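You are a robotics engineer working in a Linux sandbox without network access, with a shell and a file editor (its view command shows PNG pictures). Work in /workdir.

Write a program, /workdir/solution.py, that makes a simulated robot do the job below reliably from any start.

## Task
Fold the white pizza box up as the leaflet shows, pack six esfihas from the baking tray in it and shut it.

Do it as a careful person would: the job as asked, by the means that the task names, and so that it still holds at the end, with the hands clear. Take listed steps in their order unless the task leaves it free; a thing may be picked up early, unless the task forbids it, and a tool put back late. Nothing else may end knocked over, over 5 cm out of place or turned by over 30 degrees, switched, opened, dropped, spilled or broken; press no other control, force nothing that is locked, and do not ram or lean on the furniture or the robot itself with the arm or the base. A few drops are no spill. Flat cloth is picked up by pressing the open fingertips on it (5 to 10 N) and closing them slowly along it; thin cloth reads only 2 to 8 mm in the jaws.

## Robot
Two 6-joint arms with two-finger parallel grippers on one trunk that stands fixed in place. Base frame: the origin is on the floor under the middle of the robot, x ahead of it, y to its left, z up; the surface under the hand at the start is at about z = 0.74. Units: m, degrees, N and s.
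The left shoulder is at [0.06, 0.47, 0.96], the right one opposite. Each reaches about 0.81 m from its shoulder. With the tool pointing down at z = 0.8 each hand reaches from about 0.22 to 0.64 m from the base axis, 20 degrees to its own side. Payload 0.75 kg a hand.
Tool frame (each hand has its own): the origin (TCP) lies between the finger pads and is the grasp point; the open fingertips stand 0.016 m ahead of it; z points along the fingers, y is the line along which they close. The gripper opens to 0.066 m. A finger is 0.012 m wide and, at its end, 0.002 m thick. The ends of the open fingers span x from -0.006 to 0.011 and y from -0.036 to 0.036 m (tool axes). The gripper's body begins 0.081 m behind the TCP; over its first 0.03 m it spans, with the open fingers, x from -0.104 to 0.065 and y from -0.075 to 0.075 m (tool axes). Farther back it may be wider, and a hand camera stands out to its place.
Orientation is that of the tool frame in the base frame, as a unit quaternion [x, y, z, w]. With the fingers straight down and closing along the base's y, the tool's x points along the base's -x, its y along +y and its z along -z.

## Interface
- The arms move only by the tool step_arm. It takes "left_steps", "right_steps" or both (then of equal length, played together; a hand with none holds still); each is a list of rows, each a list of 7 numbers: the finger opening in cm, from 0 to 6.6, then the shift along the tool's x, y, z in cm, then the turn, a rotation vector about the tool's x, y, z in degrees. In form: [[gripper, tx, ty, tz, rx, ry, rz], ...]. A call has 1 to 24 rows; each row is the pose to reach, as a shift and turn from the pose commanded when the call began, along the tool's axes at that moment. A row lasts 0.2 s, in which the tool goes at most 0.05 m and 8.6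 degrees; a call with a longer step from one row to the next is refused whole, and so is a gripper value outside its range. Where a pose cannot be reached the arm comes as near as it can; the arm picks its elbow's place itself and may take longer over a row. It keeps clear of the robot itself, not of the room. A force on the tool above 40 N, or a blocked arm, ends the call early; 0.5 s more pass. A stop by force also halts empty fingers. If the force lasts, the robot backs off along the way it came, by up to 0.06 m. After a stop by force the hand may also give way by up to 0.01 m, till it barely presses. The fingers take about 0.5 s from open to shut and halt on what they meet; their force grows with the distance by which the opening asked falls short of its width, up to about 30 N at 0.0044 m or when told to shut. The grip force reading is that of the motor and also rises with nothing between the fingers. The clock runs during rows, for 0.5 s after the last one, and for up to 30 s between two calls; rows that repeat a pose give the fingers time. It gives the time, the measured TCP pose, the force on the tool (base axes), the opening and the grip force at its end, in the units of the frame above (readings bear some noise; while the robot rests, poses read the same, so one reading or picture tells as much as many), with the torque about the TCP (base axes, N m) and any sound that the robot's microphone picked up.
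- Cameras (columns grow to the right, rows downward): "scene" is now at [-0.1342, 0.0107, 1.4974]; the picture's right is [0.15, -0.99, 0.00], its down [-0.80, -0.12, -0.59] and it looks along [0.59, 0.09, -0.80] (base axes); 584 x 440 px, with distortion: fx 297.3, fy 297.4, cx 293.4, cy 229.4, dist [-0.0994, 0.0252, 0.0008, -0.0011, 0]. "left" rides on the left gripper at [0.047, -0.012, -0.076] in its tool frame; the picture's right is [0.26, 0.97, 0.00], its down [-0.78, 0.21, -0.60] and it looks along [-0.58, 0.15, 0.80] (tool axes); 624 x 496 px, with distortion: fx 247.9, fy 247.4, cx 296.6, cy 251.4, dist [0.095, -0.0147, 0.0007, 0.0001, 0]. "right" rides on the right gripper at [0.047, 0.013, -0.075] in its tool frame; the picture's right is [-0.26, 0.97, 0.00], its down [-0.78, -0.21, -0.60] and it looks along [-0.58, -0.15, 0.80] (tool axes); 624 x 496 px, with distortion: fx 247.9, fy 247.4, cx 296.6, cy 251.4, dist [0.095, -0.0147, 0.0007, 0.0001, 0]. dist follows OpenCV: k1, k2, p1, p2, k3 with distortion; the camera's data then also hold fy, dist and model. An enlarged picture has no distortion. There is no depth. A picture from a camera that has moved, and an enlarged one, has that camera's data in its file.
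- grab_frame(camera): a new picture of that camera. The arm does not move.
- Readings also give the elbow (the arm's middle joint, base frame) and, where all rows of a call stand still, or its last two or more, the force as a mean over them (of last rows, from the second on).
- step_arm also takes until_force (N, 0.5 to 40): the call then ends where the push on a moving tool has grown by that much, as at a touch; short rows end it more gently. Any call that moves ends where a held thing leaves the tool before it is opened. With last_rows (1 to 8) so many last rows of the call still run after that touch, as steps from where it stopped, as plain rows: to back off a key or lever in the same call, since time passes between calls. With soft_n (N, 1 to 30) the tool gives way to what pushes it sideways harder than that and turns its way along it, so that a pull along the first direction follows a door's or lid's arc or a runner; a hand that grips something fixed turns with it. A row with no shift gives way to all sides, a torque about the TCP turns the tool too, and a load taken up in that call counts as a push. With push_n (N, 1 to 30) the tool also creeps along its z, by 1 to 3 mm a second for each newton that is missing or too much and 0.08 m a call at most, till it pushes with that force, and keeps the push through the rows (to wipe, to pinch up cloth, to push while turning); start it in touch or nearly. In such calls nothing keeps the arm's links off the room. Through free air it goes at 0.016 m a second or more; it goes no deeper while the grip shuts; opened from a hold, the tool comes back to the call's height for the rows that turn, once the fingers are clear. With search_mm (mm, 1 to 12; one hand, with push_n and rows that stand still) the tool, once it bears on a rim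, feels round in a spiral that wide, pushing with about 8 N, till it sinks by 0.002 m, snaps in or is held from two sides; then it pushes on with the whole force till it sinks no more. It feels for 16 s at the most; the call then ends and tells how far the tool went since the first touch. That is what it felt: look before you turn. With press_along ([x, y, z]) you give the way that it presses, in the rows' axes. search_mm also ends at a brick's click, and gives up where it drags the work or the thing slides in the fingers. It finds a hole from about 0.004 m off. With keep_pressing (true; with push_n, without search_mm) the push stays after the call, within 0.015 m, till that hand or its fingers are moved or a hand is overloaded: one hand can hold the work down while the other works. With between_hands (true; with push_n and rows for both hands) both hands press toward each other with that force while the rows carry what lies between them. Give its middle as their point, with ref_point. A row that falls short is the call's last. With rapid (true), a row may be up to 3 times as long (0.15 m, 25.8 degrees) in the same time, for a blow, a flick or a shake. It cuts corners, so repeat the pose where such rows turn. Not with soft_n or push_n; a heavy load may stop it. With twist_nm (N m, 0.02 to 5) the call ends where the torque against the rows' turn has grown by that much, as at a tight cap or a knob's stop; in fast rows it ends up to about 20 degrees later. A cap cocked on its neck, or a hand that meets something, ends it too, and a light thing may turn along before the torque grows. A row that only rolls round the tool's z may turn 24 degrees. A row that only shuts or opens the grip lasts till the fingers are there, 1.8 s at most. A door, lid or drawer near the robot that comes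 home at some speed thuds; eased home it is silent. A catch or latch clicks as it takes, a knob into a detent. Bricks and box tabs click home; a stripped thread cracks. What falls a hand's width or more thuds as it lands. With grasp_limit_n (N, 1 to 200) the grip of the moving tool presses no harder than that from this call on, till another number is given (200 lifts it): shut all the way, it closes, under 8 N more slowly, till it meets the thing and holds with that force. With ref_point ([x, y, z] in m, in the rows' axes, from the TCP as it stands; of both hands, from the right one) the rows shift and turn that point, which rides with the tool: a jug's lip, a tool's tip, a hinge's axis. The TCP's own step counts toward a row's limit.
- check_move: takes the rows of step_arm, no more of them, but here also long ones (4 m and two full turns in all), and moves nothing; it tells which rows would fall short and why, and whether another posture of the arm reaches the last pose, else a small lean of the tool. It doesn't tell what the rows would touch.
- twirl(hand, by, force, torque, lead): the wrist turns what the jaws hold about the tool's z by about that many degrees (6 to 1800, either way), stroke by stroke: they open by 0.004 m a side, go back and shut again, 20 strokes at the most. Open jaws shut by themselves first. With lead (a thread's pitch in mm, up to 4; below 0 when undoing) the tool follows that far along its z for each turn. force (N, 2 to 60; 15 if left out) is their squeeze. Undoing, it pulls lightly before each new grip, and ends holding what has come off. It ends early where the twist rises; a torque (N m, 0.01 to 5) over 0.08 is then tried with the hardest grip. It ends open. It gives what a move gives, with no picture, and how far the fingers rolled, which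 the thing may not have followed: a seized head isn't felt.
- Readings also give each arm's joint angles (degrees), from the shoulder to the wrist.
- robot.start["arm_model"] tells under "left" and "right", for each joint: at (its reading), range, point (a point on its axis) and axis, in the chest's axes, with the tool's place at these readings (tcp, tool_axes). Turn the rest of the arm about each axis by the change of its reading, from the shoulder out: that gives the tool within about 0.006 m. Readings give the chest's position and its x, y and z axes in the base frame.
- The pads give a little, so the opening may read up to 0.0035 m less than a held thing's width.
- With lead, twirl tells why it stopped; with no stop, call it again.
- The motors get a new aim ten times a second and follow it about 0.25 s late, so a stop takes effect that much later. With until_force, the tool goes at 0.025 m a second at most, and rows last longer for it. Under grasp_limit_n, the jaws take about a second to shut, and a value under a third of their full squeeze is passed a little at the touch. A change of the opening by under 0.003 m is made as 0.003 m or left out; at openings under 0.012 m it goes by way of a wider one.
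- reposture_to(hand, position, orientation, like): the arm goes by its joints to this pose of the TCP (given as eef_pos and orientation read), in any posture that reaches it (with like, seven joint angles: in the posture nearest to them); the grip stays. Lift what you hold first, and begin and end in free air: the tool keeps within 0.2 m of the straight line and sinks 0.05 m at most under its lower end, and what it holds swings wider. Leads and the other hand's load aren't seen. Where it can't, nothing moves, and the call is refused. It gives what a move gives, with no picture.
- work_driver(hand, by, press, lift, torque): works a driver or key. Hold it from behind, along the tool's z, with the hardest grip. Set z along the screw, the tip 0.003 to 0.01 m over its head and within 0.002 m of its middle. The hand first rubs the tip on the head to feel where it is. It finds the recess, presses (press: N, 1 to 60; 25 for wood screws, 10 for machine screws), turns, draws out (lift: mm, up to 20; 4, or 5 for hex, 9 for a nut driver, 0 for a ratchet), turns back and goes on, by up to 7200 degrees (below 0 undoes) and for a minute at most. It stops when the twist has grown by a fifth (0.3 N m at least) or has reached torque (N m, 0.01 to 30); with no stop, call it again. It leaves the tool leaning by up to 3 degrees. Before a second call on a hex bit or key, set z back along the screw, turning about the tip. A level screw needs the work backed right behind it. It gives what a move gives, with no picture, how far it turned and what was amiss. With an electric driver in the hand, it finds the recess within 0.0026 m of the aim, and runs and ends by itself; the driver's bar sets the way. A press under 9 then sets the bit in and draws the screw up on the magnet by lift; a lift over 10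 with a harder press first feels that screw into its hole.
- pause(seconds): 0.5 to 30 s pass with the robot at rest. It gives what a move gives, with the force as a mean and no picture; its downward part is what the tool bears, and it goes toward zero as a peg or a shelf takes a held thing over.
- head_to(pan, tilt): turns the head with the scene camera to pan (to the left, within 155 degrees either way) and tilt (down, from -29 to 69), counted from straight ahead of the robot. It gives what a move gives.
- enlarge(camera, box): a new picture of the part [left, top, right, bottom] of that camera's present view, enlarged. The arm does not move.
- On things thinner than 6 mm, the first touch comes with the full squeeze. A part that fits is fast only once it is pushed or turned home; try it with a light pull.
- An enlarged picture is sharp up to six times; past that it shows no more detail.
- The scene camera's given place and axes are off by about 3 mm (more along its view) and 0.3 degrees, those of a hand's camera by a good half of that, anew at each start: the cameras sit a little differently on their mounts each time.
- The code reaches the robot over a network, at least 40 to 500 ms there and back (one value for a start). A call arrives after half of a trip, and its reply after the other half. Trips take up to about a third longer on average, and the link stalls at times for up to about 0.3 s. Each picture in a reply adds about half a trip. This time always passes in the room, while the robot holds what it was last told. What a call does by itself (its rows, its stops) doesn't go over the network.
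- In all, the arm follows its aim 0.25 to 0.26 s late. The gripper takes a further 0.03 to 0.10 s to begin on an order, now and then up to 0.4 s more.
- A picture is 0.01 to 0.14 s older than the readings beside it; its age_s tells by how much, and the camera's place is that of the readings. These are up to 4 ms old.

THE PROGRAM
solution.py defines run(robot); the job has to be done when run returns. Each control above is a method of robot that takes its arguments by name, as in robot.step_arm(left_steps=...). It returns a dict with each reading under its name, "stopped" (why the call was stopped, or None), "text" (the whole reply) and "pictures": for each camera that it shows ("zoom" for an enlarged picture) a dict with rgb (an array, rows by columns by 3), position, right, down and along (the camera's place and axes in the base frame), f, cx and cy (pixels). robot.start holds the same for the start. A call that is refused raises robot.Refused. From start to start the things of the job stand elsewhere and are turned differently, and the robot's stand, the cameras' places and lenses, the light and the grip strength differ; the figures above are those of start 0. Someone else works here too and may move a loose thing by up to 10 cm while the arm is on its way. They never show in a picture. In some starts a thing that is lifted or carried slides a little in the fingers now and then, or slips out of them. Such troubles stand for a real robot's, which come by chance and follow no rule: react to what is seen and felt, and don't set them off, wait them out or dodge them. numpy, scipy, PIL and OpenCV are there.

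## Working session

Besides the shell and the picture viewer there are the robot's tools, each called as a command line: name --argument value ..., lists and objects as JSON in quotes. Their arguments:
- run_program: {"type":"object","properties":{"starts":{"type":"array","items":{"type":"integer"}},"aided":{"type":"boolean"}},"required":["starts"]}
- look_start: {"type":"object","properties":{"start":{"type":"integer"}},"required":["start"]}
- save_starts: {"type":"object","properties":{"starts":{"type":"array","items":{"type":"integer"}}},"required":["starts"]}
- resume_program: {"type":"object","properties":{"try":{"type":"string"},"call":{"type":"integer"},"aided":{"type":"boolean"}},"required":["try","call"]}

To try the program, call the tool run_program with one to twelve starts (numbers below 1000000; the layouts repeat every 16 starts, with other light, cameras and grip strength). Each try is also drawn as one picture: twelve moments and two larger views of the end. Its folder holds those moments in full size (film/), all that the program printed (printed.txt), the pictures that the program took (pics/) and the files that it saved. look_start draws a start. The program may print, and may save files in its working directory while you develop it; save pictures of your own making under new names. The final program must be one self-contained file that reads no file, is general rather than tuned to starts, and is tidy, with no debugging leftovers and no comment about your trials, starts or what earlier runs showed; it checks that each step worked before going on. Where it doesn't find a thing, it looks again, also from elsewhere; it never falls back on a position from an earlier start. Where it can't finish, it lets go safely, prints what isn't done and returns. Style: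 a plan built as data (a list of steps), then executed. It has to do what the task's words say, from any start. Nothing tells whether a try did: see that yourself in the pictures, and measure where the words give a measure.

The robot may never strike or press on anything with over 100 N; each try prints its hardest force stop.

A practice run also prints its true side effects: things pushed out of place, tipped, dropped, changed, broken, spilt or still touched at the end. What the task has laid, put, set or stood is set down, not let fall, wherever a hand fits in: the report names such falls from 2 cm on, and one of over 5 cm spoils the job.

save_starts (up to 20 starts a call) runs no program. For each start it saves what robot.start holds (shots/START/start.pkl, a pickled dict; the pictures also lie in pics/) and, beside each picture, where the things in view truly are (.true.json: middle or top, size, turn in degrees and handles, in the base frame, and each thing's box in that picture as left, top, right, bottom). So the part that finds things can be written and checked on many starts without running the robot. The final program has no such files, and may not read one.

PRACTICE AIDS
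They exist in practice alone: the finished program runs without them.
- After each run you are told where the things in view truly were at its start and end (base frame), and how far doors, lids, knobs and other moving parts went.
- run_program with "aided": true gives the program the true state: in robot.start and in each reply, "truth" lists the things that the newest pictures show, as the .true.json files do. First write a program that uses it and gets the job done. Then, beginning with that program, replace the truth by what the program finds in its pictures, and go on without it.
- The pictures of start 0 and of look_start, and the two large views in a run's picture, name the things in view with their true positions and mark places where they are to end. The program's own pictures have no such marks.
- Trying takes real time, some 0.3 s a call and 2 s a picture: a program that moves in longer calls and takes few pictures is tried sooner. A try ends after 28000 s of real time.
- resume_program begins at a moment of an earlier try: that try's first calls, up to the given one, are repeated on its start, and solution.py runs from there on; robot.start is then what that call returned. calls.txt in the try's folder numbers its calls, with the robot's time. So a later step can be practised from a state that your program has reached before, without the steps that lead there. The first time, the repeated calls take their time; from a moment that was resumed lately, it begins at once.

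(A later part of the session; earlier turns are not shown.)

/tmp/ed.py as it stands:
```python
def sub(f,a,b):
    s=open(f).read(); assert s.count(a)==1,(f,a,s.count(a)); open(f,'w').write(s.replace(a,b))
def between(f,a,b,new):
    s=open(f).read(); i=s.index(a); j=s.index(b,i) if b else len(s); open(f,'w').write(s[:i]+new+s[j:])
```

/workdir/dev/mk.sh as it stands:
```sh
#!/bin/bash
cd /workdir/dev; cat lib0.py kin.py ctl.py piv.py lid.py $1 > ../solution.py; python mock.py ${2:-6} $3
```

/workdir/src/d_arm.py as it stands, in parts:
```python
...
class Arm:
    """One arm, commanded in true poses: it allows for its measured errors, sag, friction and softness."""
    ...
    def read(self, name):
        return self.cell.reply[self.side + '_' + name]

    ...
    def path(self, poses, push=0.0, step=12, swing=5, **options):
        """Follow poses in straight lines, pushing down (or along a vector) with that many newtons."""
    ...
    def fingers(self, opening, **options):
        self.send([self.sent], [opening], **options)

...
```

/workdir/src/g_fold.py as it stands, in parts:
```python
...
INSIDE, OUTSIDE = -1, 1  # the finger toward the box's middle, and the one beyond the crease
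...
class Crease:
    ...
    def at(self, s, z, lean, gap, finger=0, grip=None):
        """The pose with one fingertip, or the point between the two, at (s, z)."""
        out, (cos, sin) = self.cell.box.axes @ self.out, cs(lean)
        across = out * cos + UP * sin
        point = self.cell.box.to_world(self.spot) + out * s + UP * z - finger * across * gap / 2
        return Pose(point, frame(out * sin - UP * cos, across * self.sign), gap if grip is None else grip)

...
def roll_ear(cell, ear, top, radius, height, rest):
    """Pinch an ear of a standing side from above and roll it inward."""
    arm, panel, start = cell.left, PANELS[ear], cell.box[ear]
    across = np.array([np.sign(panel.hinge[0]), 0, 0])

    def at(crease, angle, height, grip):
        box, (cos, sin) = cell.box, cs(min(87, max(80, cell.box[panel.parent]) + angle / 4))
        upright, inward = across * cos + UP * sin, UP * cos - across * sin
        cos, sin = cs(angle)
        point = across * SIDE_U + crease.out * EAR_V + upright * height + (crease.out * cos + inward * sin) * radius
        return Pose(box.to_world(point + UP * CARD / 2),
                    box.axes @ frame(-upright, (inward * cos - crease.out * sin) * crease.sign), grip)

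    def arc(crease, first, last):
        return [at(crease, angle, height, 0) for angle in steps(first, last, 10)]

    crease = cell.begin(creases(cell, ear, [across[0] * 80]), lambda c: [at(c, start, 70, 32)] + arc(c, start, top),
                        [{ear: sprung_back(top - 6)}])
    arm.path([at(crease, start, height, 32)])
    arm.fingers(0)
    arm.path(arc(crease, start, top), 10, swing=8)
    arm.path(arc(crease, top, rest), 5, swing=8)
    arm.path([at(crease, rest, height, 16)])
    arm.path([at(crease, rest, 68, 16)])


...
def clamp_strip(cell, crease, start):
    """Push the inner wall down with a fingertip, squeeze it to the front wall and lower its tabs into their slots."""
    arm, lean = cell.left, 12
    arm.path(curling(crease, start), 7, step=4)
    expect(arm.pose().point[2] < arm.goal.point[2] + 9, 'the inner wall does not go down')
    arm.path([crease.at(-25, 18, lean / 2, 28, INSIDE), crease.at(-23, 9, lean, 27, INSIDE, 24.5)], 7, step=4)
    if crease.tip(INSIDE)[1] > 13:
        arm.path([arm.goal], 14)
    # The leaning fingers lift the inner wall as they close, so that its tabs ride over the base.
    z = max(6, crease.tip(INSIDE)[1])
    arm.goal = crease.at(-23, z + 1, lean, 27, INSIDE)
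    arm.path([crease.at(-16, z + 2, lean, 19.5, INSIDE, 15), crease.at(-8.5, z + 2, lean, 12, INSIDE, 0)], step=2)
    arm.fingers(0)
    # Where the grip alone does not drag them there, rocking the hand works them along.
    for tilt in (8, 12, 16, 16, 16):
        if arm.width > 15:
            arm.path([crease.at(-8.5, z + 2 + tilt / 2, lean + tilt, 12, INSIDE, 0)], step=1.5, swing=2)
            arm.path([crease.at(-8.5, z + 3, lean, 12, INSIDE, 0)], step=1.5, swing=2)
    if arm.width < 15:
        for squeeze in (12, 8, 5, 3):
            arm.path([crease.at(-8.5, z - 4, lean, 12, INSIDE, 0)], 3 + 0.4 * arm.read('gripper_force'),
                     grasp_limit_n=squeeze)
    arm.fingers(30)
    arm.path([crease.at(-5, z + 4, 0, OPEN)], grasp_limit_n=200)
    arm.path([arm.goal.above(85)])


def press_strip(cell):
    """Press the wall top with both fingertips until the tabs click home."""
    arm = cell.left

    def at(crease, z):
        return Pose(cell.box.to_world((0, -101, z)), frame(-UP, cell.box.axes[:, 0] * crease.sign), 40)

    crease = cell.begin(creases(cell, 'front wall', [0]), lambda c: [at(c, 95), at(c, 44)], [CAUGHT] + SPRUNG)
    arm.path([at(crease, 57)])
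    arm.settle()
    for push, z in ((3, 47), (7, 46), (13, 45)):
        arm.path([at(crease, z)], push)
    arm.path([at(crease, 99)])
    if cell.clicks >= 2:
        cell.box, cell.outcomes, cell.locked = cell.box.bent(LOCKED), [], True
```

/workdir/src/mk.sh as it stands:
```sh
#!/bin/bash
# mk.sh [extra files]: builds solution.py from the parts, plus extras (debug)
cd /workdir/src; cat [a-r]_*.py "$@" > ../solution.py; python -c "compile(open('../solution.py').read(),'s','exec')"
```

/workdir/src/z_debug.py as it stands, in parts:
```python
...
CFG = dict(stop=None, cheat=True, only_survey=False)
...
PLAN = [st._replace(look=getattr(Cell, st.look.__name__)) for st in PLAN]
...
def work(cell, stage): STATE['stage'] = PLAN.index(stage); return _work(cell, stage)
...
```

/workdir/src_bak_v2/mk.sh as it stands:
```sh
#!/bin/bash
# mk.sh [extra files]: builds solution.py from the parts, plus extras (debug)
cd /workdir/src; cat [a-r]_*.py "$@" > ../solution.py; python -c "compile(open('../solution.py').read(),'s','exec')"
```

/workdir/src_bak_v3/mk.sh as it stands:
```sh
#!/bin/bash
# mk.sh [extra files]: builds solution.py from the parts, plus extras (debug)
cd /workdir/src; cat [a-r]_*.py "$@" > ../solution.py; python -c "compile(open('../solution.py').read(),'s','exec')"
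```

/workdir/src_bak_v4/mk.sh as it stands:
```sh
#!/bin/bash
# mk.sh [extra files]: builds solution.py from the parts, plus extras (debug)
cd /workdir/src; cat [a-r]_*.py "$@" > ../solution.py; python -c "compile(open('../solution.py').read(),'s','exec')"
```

```bash
cd /workdir/src; cat > /tmp/e1.py <<'EOF'
exec(open('/tmp/ed.py').read())
between('g_fold.py', "    arm.fingers(0)\n    # Where the grip alone", "    arm.fingers(30)\n", '''    arm.fingers(0)
    seat_tabs(cell, lambda rise, tilt=0: crease.at(-8.5, z + rise, lean + tilt, 12, INSIDE, 0))
''')
sub('g_fold.py', "def press_strip(cell):", '''def seat_tabs(cell, at):
    """Press the clamped wall down under an easing grip until a tab clicks into its slot."""
    arm, clicks = cell.left, cell.clicks
    for again in range(3):
        if again:
            arm.path([at(2)], step=2, grasp_limit_n=200)
        # Where the grip alone does not drag the tabs to their slots, rocking the hand works them along.
        for tilt in (8, 12, 16, 16):
            if arm.width > 12.2 and cell.clicks == clicks:
                arm.path([at(2 + tilt / 2, tilt)], step=1.5, swing=2)
                arm.path([at(3)], step=1.5, swing=2)
        if arm.width < 15:
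            for squeeze in (12, 8, 5, 3):
                arm.path([at(-4)], 3 + 0.4 * arm.read('gripper_force'), grasp_limit_n=squeeze)
        if cell.clicks > clicks:
            return


def press_strip(cell):''')
EOF
python /tmp/e1.py; cat > cfg.py <<'EOF'
CFG.update(cheat=False, stop='back wall')
def _res(cell):
    old = Arm.send; n = [0]
    def send(arm, aims, grips, **o):
        who = [x.name for x in traceback.extract_stack()]
        if 'clamp_strip' in who and 'roll_strip' in who and grips[-1] == 0: o['grasp_limit_n'] = min(LIMIT, o.get('grasp_limit_n', 200))
        return old(arm, aims, grips, **o)
    if LIMIT: Arm.send = send
    global ALLOWANCE
    ALLOWANCE = 5
    work(cell, PLAN[3])
LIMIT = 15
CFG['resume'] = _res
EOF
./mk.sh z_debug.py; sed -n 20,70p z_debug.py; grep -n "clamp_strip" ../runs/139_start3{04,07,11}/log.txt | cut -c1-200 | head -40
```

```text
        elif n in NAMES and 'now' in t: TRUE['angles'][n] = t['now']; TRUE['fresh'].add(n)
        elif n == 'esfiha': es.append(np.array(t['centre']) * 1000 + OFF * [1, 1, 0]); TRUE['held'] = (t.get('tilt'), round(t['foot_top_z'][0] * 1000 - TABLE)) if t['centre'][2] > 0.762 else TRUE.get('held')
    if es: TRUE['es'] = es
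class Spy:
    def __init__(s, robot): s.r = robot; s.start = robot.start; s.Refused = robot.Refused; s.n = 0; s.cell = None; s.last = {}; s.pics = 0; s.reply = robot.start; read_truth(robot.start)
    def __getattr__(s, name):
        def f(**k):
            r = getattr(s.r, name)(**k); s.n += 1; read_truth(r); c = s.cell
            if name in ('grab_frame', 'enlarge'): s.pics += 1; s.pic = r['pictures'][k['camera'] if name == 'grab_frame' else 'zoom']; return r
            s.reply = r
            ch = ' '.join('%s=%.0f' % (AB[n], a) for n, a in TRUE['angles'].items() if abs(a - s.last.get(n, 0)) > 1.2)
            s.last.update({n: a for n, a in TRUE['angles'].items() if abs(a - s.last.get(n, 0)) > 1.2})
            if name == 'step_arm' and c and c.box:
                h = 'left' if 'left_steps' in k else 'right'; arm = getattr(c, h); c.reply = r; p = arm.pose().point
                b = Box(TRUE['place']) if TRUE['place'] is not None else c.box
                who = [x.name for x in traceback.extract_stack()[:-1] if x.name not in ('send', 'call', 'path', 'move', 'press_on')][-1]
                ex = [l for l in r['text'].split('\n') if not l.startswith(('clock', 'left_', 'right_', 'chest', 'head', 'stops so far', 'left joints allow', 'right joints allow'))]
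                if who != 'swing_to' or ex or ch: log('   %d %s %s @ %s e %s F %s g %.1f %.0fN %s box %s %s %s' % (s.n, who, h[0], fmt(b.to_box(p)), fmt((p - arm.goal.point) @ b.axes), fmt(r[h + '_force']), arm.width, r[h + '_gripper_force'], ch, fmt(b.place), TRUE['tilt'] or '', ('HELD %s %s ' % TRUE['held'] if TRUE['held'] else '') + (str(ex)[:130] if ex else '')))
            elif r.get('stopped') or ch: log('   %d %s %s %s' % (s.n, name, r.get('stopped') or '', ch))
            return r
        return f
def true_box(box):
    b = box.bent(TRUE['angles']) if TRUE['angles'] else box.copy()
    if TRUE['place'] is not None and 'base' in TRUE['fresh']: b.place = np.where(abs(b.place - TRUE['place']) > [4, 4, 1.5], TRUE['place'], b.place)
    return b
SEEN = []
def compare(cell, tag, prior, outcomes):
    expected = {n for o in outcomes for n in o}
    spy, b = cell.robot, cell.box
    bad = {n: (b[n], TRUE['angles'][n]) for n in TRUE['fresh'] if n != 'base' and abs(b[n] - TRUE['angles'][n]) > (2 if n in ('lid', 'back wall') else 3.5)}
    d = b.place - TRUE['place'] if 'base' in TRUE['fresh'] else np.zeros(3)
    log(' %s %d pic %d t %.0f place %s d %s' % (tag, spy.n, spy.pics, spy.reply['clock'], fmt(b.place), fmt(d, 1)), ' '.join('%s=%.0f' % (AB[n], b[n]) for n in NAMES if n in expected), 'BAD ' + ' '.join('%s %.0f/%.0f' % (AB[n], *v) for n, v in bad.items()) if bad else '')
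    SEEN.append(dict(tag=tag, n=spy.n, pic=spy.pics, joints=cell.left.joints(), error=cell.left.error.copy(), prior=(prior.place, prior.angles), outcomes=outcomes, est=(b.place.copy(), b.angles.copy()), true=(TRUE['place'], dict(TRUE['angles']), set(TRUE['fresh']))))
    if CFG['cheat']:
        for n, v in bad.items():
            if abs(v[0] - v[1]) > 6: b.angles[NAMES.index(n)] = v[1]
def wrap(cls, name):
    old = getattr(cls, name)
    def deco(f): setattr(cls, name, lambda *a, **k: f(old, *a, **k))
    return deco
@wrap(Cell, 'look')
def _(old, cell):
    prior, outcomes = cell.box.copy(), cell.outcomes
    old(cell); compare(cell, 'LOOK', prior, outcomes); save(cell)
@wrap(Cell, 'take_stock')
def _(old, cell):
    old(cell); save(cell)
    log(' STOCK', cell.robot.n, np.round(cell.packed).astype(int).tolist(), len(cell.outside), 'true', [np.round(cell.box.to_box(e)).astype(int).tolist() for e in TRUE['es'] if outside_by(cell.box, e) < 20])
@wrap(Cell, 'check_lid')
def _(old, cell):
    prior, outcomes = cell.box.copy(), cell.outcomes
../runs/139_start304/log.txt:331:   515 clamp_strip l @ 5 -94 32 e -3 -1 -1 F 4 -4 3 g 29.8 6N fw=88 wt=95 iw=32 ffe=90 box 356 424 -1  
../runs/139_start304/log.txt:332:   516 clamp_strip l @ 7 -98 14 e -2 -4 2 F 0 -4 12 g 28.0 5N wt=97 iw=59 box 355 423 -1  
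../runs/139_start304/log.txt:333:   517 clamp_strip l @ 6 -97 14 e 1 2 0 F -5 3 6 g 25.1 18N fw=91 nfe=90 wt=89 iw=70 box 357 422 -0  
../runs/139_start304/log.txt:335:   519 clamp_strip l @ 6 -100 18 e 1 -1 2 F 4 -2 2 g 24.2 20N nfe=92 wt=81 iw=82 ffe=92 box 357 422 -0 1 
../runs/139_start304/log.txt:336:   520 clamp_strip l @ 6 -101 23 e 1 -0 3 F 4 -2 3 g 22.3 20N wt=75 iw=92 box 357 423 -0 2 
../runs/139_start304/log.txt:337:   521 clamp_strip l @ 7 -105 25 e 0 -0 1 F 4 -3 -1 g 15.1 20N nfe=90 iw=105 ffe=90 box 356 428 -0 2 
../runs/139_start304/log.txt:339:   523 clamp_strip l @ 5 -103 15 e -1 0 -0 F -5 3 3 g 65.7 0N  box 356 428 -0  
../runs/139_start304/log.txt:340:   524 clamp_strip l @ 5 -103 99 e -1 0 -1 F 1 1 -4 g 65.7 0N  box 356 428 -0  
../runs/139_start307/log.txt:426:   672 clamp_strip l @ 2 -95 33 e -1 -4 0 F 2 -4 6 g 29.2 5N wt=98 fw=88 iw=30 box 356 394 -16  
../runs/139_start307/log.txt:427:   673 clamp_strip l @ 2 -97 12 e -1 -3 0 F 1 -1 14 g 28.9 10N wt=96 fw=89 iw=62 box 356 395 -16  
../runs/139_start307/log.txt:428:   674 clamp_strip l @ 1 -100 13 e 2 2 1 F -4 3 4 g 20.7 19N wt=74 fw=91 iw=92 nfe=92 ffe=92 box 358 395 -15  
../runs/139_start307/log.txt:430:   676 clamp_strip l @ 1 -104 6 e 1 -1 -0 F 0 -2 18 g 12.6 11N wt=80 iw=101 box 358 397 -15  ['heard: click, click']
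../runs/139_start307/log.txt:431:   677 clamp_strip l @ 1 -104 6 e 0 -1 -0 F 5 -5 4 g 12.6 9N  box 358 397 -15  
../runs/139_start307/log.txt:432:   678 clamp_strip l @ 1 -105 6 e 0 -1 -0 F 6 -4 3 g 12.6 5N  box 358 398 -15  
../runs/139_start307/log.txt:433:   679 clamp_strip l @ 1 -105 7 e -1 -0 0 F 4 -2 0 g 12.9 2N  box 357 399 -15  
../runs/139_start307/log.txt:435:   681 clamp_strip l @ 1 -119 14 e 0 -1 0 F 0 2 -4 g 66.0 0N  box 362 413 -15  
../runs/139_start307/log.txt:436:   682 clamp_strip l @ 0 -117 97 e -0 1 -1 F 0 1 -5 g 66.0 0N  box 362 413 -15  
../runs/139_start311/log.txt:341:   542 clamp_strip l @ 5 -93 33 e -2 -2 0 F 4 -4 4 g 27.4 3N wt=98 iw=28 fw=91 ffe=93 nfe=93 box 371 441 -0  
../runs/139_start311/log.txt:342:   543 clamp_strip l @ 6 -96 13 e -1 -4 1 F -2 -2 16 g 28.9 10N iw=56 ffe=92 nfe=92 box 371 441 -0  
../runs/139_start311/log.txt:343:   544 clamp_strip l @ 6 -104 15 e 1 0 2 F -7 2 8 g 11.4 33N wt=70 iw=110 ffe=90 nfe=90 box 372 445 1  
../runs/139_start311/log.txt:345:   546 clamp_strip l @ 6 -105 8 e 1 0 0 F 3 -3 20 g 12.9 14N wt=80 iw=100 box 372 446 1  ['heard: click, click']
../runs/139_start311/log.txt:346:   547 clamp_strip l @ 5 -105 6 e 1 0 -2 F 3 -2 9 g 12.9 6N  box 372 446 1  
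../runs/139_start311/log.txt:347:   548 clamp_strip l @ 7 -105 6 e -1 -0 -1 F 6 -2 -2 g 12.9 6N  box 371 446 -0  
../runs/139_start311/log.txt:348:   549 clamp_strip l @ 5 -105 6 e -2 0 -1 F 6 -3 -4 g 12.9 4N  box 371 446 -0  
../runs/139_start311/log.txt:350:   551 clamp_strip l @ 4 -117 14 e -1 0 -0 F -4 2 1 g 66.1 0N  box 371 461 1  
../runs/139_start311/log.txt:351:   552 clamp_strip l @ 4 -117 98 e -1 1 -1 F -1 -2 -5 g 66.1 0N  box 371 461 1  
```

resume_program --try "139_start304" --call 500 --aided true

```text
start 304: the program ran to its end; ended at 1067 s after 59 calls; force stops 0; side effects: none; picture: runs/141_start304/film.png
truly, at the start (base frame, m): white pizza box middle [0.394, 0.101, 0.741], turned 17.0 degrees; esfiha middle [0.389, -0.18, 0.753], turned -81.0 degrees; white pizza box inside top [0.394, 0.102, 0.743], turned 17.0 degrees; esfiha middle [0.47, -0.168, 0.753], turned 19.0 degrees; esfiha middle [0.401, -0.261, 0.753], turned -31.0 degrees; esfiha middle [0.563, -0.236, 0.753], turned 169.0 degrees; esfiha middle [0.551, -0.155, 0.753], turned 119.0 degrees; esfiha middle [0.482, -0.249, 0.753], turned 69.0 degrees; white pizza box left side middle [0.276, 0.065, 0.741], turned to 0.0 degrees (shut 90.0, open 0.0); white pizza box front wall middle [0.431, -0.022, 0.741], turned to -0.0 degrees (shut 90.0, open 0.0); white pizza box left front ear middle [0.314, -0.06, 0.741], turned to 0.0 degrees (shut 90.0, open 0.0); white pizza box wall top middle [0.438, -0.046, 0.741], turned to 0.0 degrees (shut 90.0, open 0.0); white pizza box inner wall middle [0.445, -0.069, 0.741], turned to 0.0 degrees (shut 90.0, open 0.0); white pizza box back wall middle [0.357, 0.224, 0.741], turned to -0.0 degrees (shut 90.0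, open 0.0); white pizza box right side middle [0.512, 0.136, 0.741], turned to 0.0 degrees (shut 90.0, open 0.0); white pizza box left back ear middle [0.24, 0.188, 0.741], turned to 0.0 degrees (shut 90.0, open 0.0)
truly, at the end (base frame, m): white pizza box middle [0.355, 0.445, 0.742], turned 1.0 degrees; esfiha middle [0.389, -0.18, 0.753], turned -81.0 degrees; white pizza box inside top [0.355, 0.447, 0.743], turned 1.0 degrees; esfiha middle [0.47, -0.168, 0.753], turned 19.0 degrees; esfiha middle [0.401, -0.261, 0.753], turned -31.0 degrees; esfiha middle [0.563, -0.236, 0.753], turned 169.0 degrees; esfiha middle [0.551, -0.155, 0.753], turned 119.0 degrees; esfiha middle [0.482, -0.249, 0.753], turned 69.0 degrees; white pizza box wall top middle [0.357, 0.342, 0.785], turned to 88.0 degrees (shut 90.0, open 0.0); white pizza box inner wall middle [0.357, 0.346, 0.764], turned to 91.0 degrees (shut 90.0, open 0.0); white pizza box front wall middle [0.357, 0.339, 0.763], turned to 89.3 degrees (shut 90.0, open 0.0); white pizza box left front ear middle [0.282, 0.341, 0.763], turned to 89.5 degrees (shut 90.0, open 0.0); white pizza box right side middle [0.457, 0.447, 0.763], turned to 89.0 degrees (shut 90.0, open 0.0); white pizza box left side middle [0.254, 0.444, 0.763], turned to 89.0 degrees (shut 90.0, open 0.0); white pizza box right back ear middle [0.431, 0.554, 0.763], turned to 81.3 degrees (shut 90.0, open 0.0); white pizza box left back ear middle [0.276, 0.551, 0.763], turned to 82.3 degrees (shut 90.0, open 0.0)
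truly, parts that move: white pizza box left side turns from 90 (shut) to 0 (open) degrees: 0 at the start, 0 to 90.2 on the way, 89 at the end; white pizza box front wall turns from 90 (shut) to 0 (open) degrees: -0 at the start, -0 to 90.7 on the way, 89.3 at the end; white pizza box left front ear turns from 90 (shut) to 0 (open) degrees: 0 at the start, 0 to 101.7 on the way, 89.5 at the end; white pizza box wall top turns from 90 (shut) to 0 (open) degrees: 0 at the start, 0 to 97.7 on the way, 88 at the end; white pizza box inner wall turns from 90 (shut) to 0 (open) degrees: 0 at the start, 0 to 106.5 on the way, 91 at the end; white pizza box back wall turns from 90 (shut) to 0 (open) degrees: -0 at the start, -0 to -0 on the way, -0 at the end; white pizza box right side turns from 90 (shut) to 0 (open) degrees: 0 at the start, 0 to 90.2 on the way, 89 at the end; white pizza box left back ear turns from 90 (shut) to 0 (open) degrees: 0 at the start, 0 to 82.3 on the way, 82.3 at the end
done calls 57 real 123 iw=91 wt=88 fw=89 ffe=90 nfe=90 fs=89 ns=89 fbe=81 nbe=82
```

```bash
cd /workdir; grep -n "clamp_strip\|click\|seat_tabs\|press_strip" runs/141_start304/log.txt | cut -c1-220
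```

```text
15:   18 clamp_strip l @ 6 -94 30 e -4 0 -2 F 4 -4 1 g 30.3 6N iw=32 wt=98 fw=88 box 354 425 -1  
16:   19 clamp_strip l @ 7 -98 13 e -3 -3 1 F 1 -2 11 g 28.7 5N iw=60 box 354 425 -1  
17:   20 clamp_strip l @ 6 -98 14 e 2 1 0 F -5 4 8 g 26.3 15N iw=67 wt=91 fw=91 box 356 421 1  
19:   22 seat_tabs l @ 7 -98 20 e 1 -1 2 F 4 -3 4 g 29.2 20N iw=69 wt=89 ffe=92 nfe=92 box 356 420 -0 1 
20:   23 seat_tabs l @ 6 -99 16 e 2 1 2 F -7 5 10 g 22.4 12N iw=81 wt=82 ffe=90 nfe=90 box 356 422 1  
21:   24 seat_tabs l @ 5 -102 22 e 1 -2 2 F 2 -2 4 g 25.5 18N iw=88 wt=77 ffe=92 nfe=92 box 356 423 1 1 
22:   25 seat_tabs l @ 6 -101 18 e 2 1 4 F -6 5 18 g 17.6 14N iw=97 wt=72 ffe=90 nfe=90 fs=88 box 356 425 1  
23:   26 seat_tabs l @ 6 -107 23 e -2 -1 0 F -1 -2 2 g 18.1 15N iw=106 wt=74 box 354 429 -0 1 
24:   27 seat_tabs l @ 6 -105 19 e 2 1 5 F -7 5 17 g 11.7 11N iw=102 wt=78 box 356 428 1  
25:   28 seat_tabs l @ 7 -105 11 e 3 0 3 F -5 3 19 g 12.3 11N iw=101 wt=80 box 356 427 1  ['heard: click, click']
26:   29 seat_tabs l @ 7 -105 9 e 3 -0 2 F 2 1 16 g 12.8 9N  box 356 427 1  
27:   30 seat_tabs l @ 7 -105 8 e 3 -0 1 F 4 -0 10 g 12.8 6N  box 356 427 1  
28:   31 seat_tabs l @ 6 -105 7 e 1 0 -1 F 5 1 6 g 13.0 3N  box 355 428 1  
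30:   33 clamp_strip l @ 5 -116 15 e -1 1 1 F -4 3 3 g 65.9 0N  box 354 442 1  
31:   34 clamp_strip l @ 4 -117 98 e -3 -0 -1 F 0 1 -4 g 65.9 0N  box 354 442 1  
33:STEP press_strip call 40 real 101
35:   45 press_strip l @ 1 -101 58 e -0 -0 1 F 2 1 3 g 39.8 0N  box 354 442 1  
39:   49 press_strip l @ -0 -100 47 e -2 1 0 F -2 0 14 g 39.3 0N  box 354 442 1  
40:   50 press_strip l @ 1 -100 47 e -1 1 1 F -8 2 16 g 38.6 0N iw=96 wt=83 box 354 442 1  
41:   51 press_strip l @ 0 -100 46 e -1 1 1 F -8 4 22 g 38.6 0N iw=93 wt=86 box 354 442 1  
42:   52 press_strip l @ 1 -100 98 e -1 0 -1 F -1 0 -4 g 39.8 0N iw=91 wt=88 fw=89 box 354 441 1  
```

```bash
cd /workdir/src; ./mk.sh; cd ..; cp solution.py clean_v5.py; rm -rf src_bak_v5; cp -r src src_bak_v5; wc solution.py; awk 'length>120' solution.py | wc -l; grep -n "CFG\|open(\|pickle\|truth\|print(" solution.py; python -m pyflakes solution.py 2>&1 | head; sed -n 1,50p solution.py
```

```text
  2144  12971 104332 solution.py
0
2022:        print('trying again:', reason)
2130:            print('trying again:', reason)
2144:    print('not done: ' + '; '.join(stage.title for stage in remaining) if remaining else 'the box is packed and shut')
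python3.13: No module named pyflakes
"""Fold a flat pizza box, pack six esfihas in it and shut it.

Lengths are in millimetres and angles in degrees, except where they go to or
come from the robot. The box frame has its origin on the table under the middle
of the base, u across the box (away from the robot) and v toward the lid.

Creases spring back by about two fifths, so each is bent well past its place.
A model of the blank is matched to the camera's pictures before and after every
move, and a step of the plan is repeated until the pictures show it done.
"""
import re
from collections import namedtuple
from contextlib import suppress
from copy import copy
from itertools import product

import cv2
import numpy as np
from scipy import ndimage
from scipy.optimize import least_squares
from scipy.spatial import cKDTree
from scipy.spatial.transform import Rotation

TABLE = 740.0
UP = np.array([0.0, 0.0, 1.0])


class Retry(Exception):
    """A move was broken off; look again and go on from what is seen."""


class Misplaced(Exception):
    """The box has to stand at another place for the next move."""


def expect(holds, otherwise):
    if not holds:
        raise Retry(otherwise)


# ---------------------------------------------------------------- geometry

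def unit(v):
    v = np.asarray(v, float)
    return v / (np.linalg.norm(v, axis=-1, keepdims=True) + 1e-12)


def cs(angle):
    """Cosine and sine."""
    return np.array([np.cos(np.radians(angle)), np.sin(np.radians(angle))])
```

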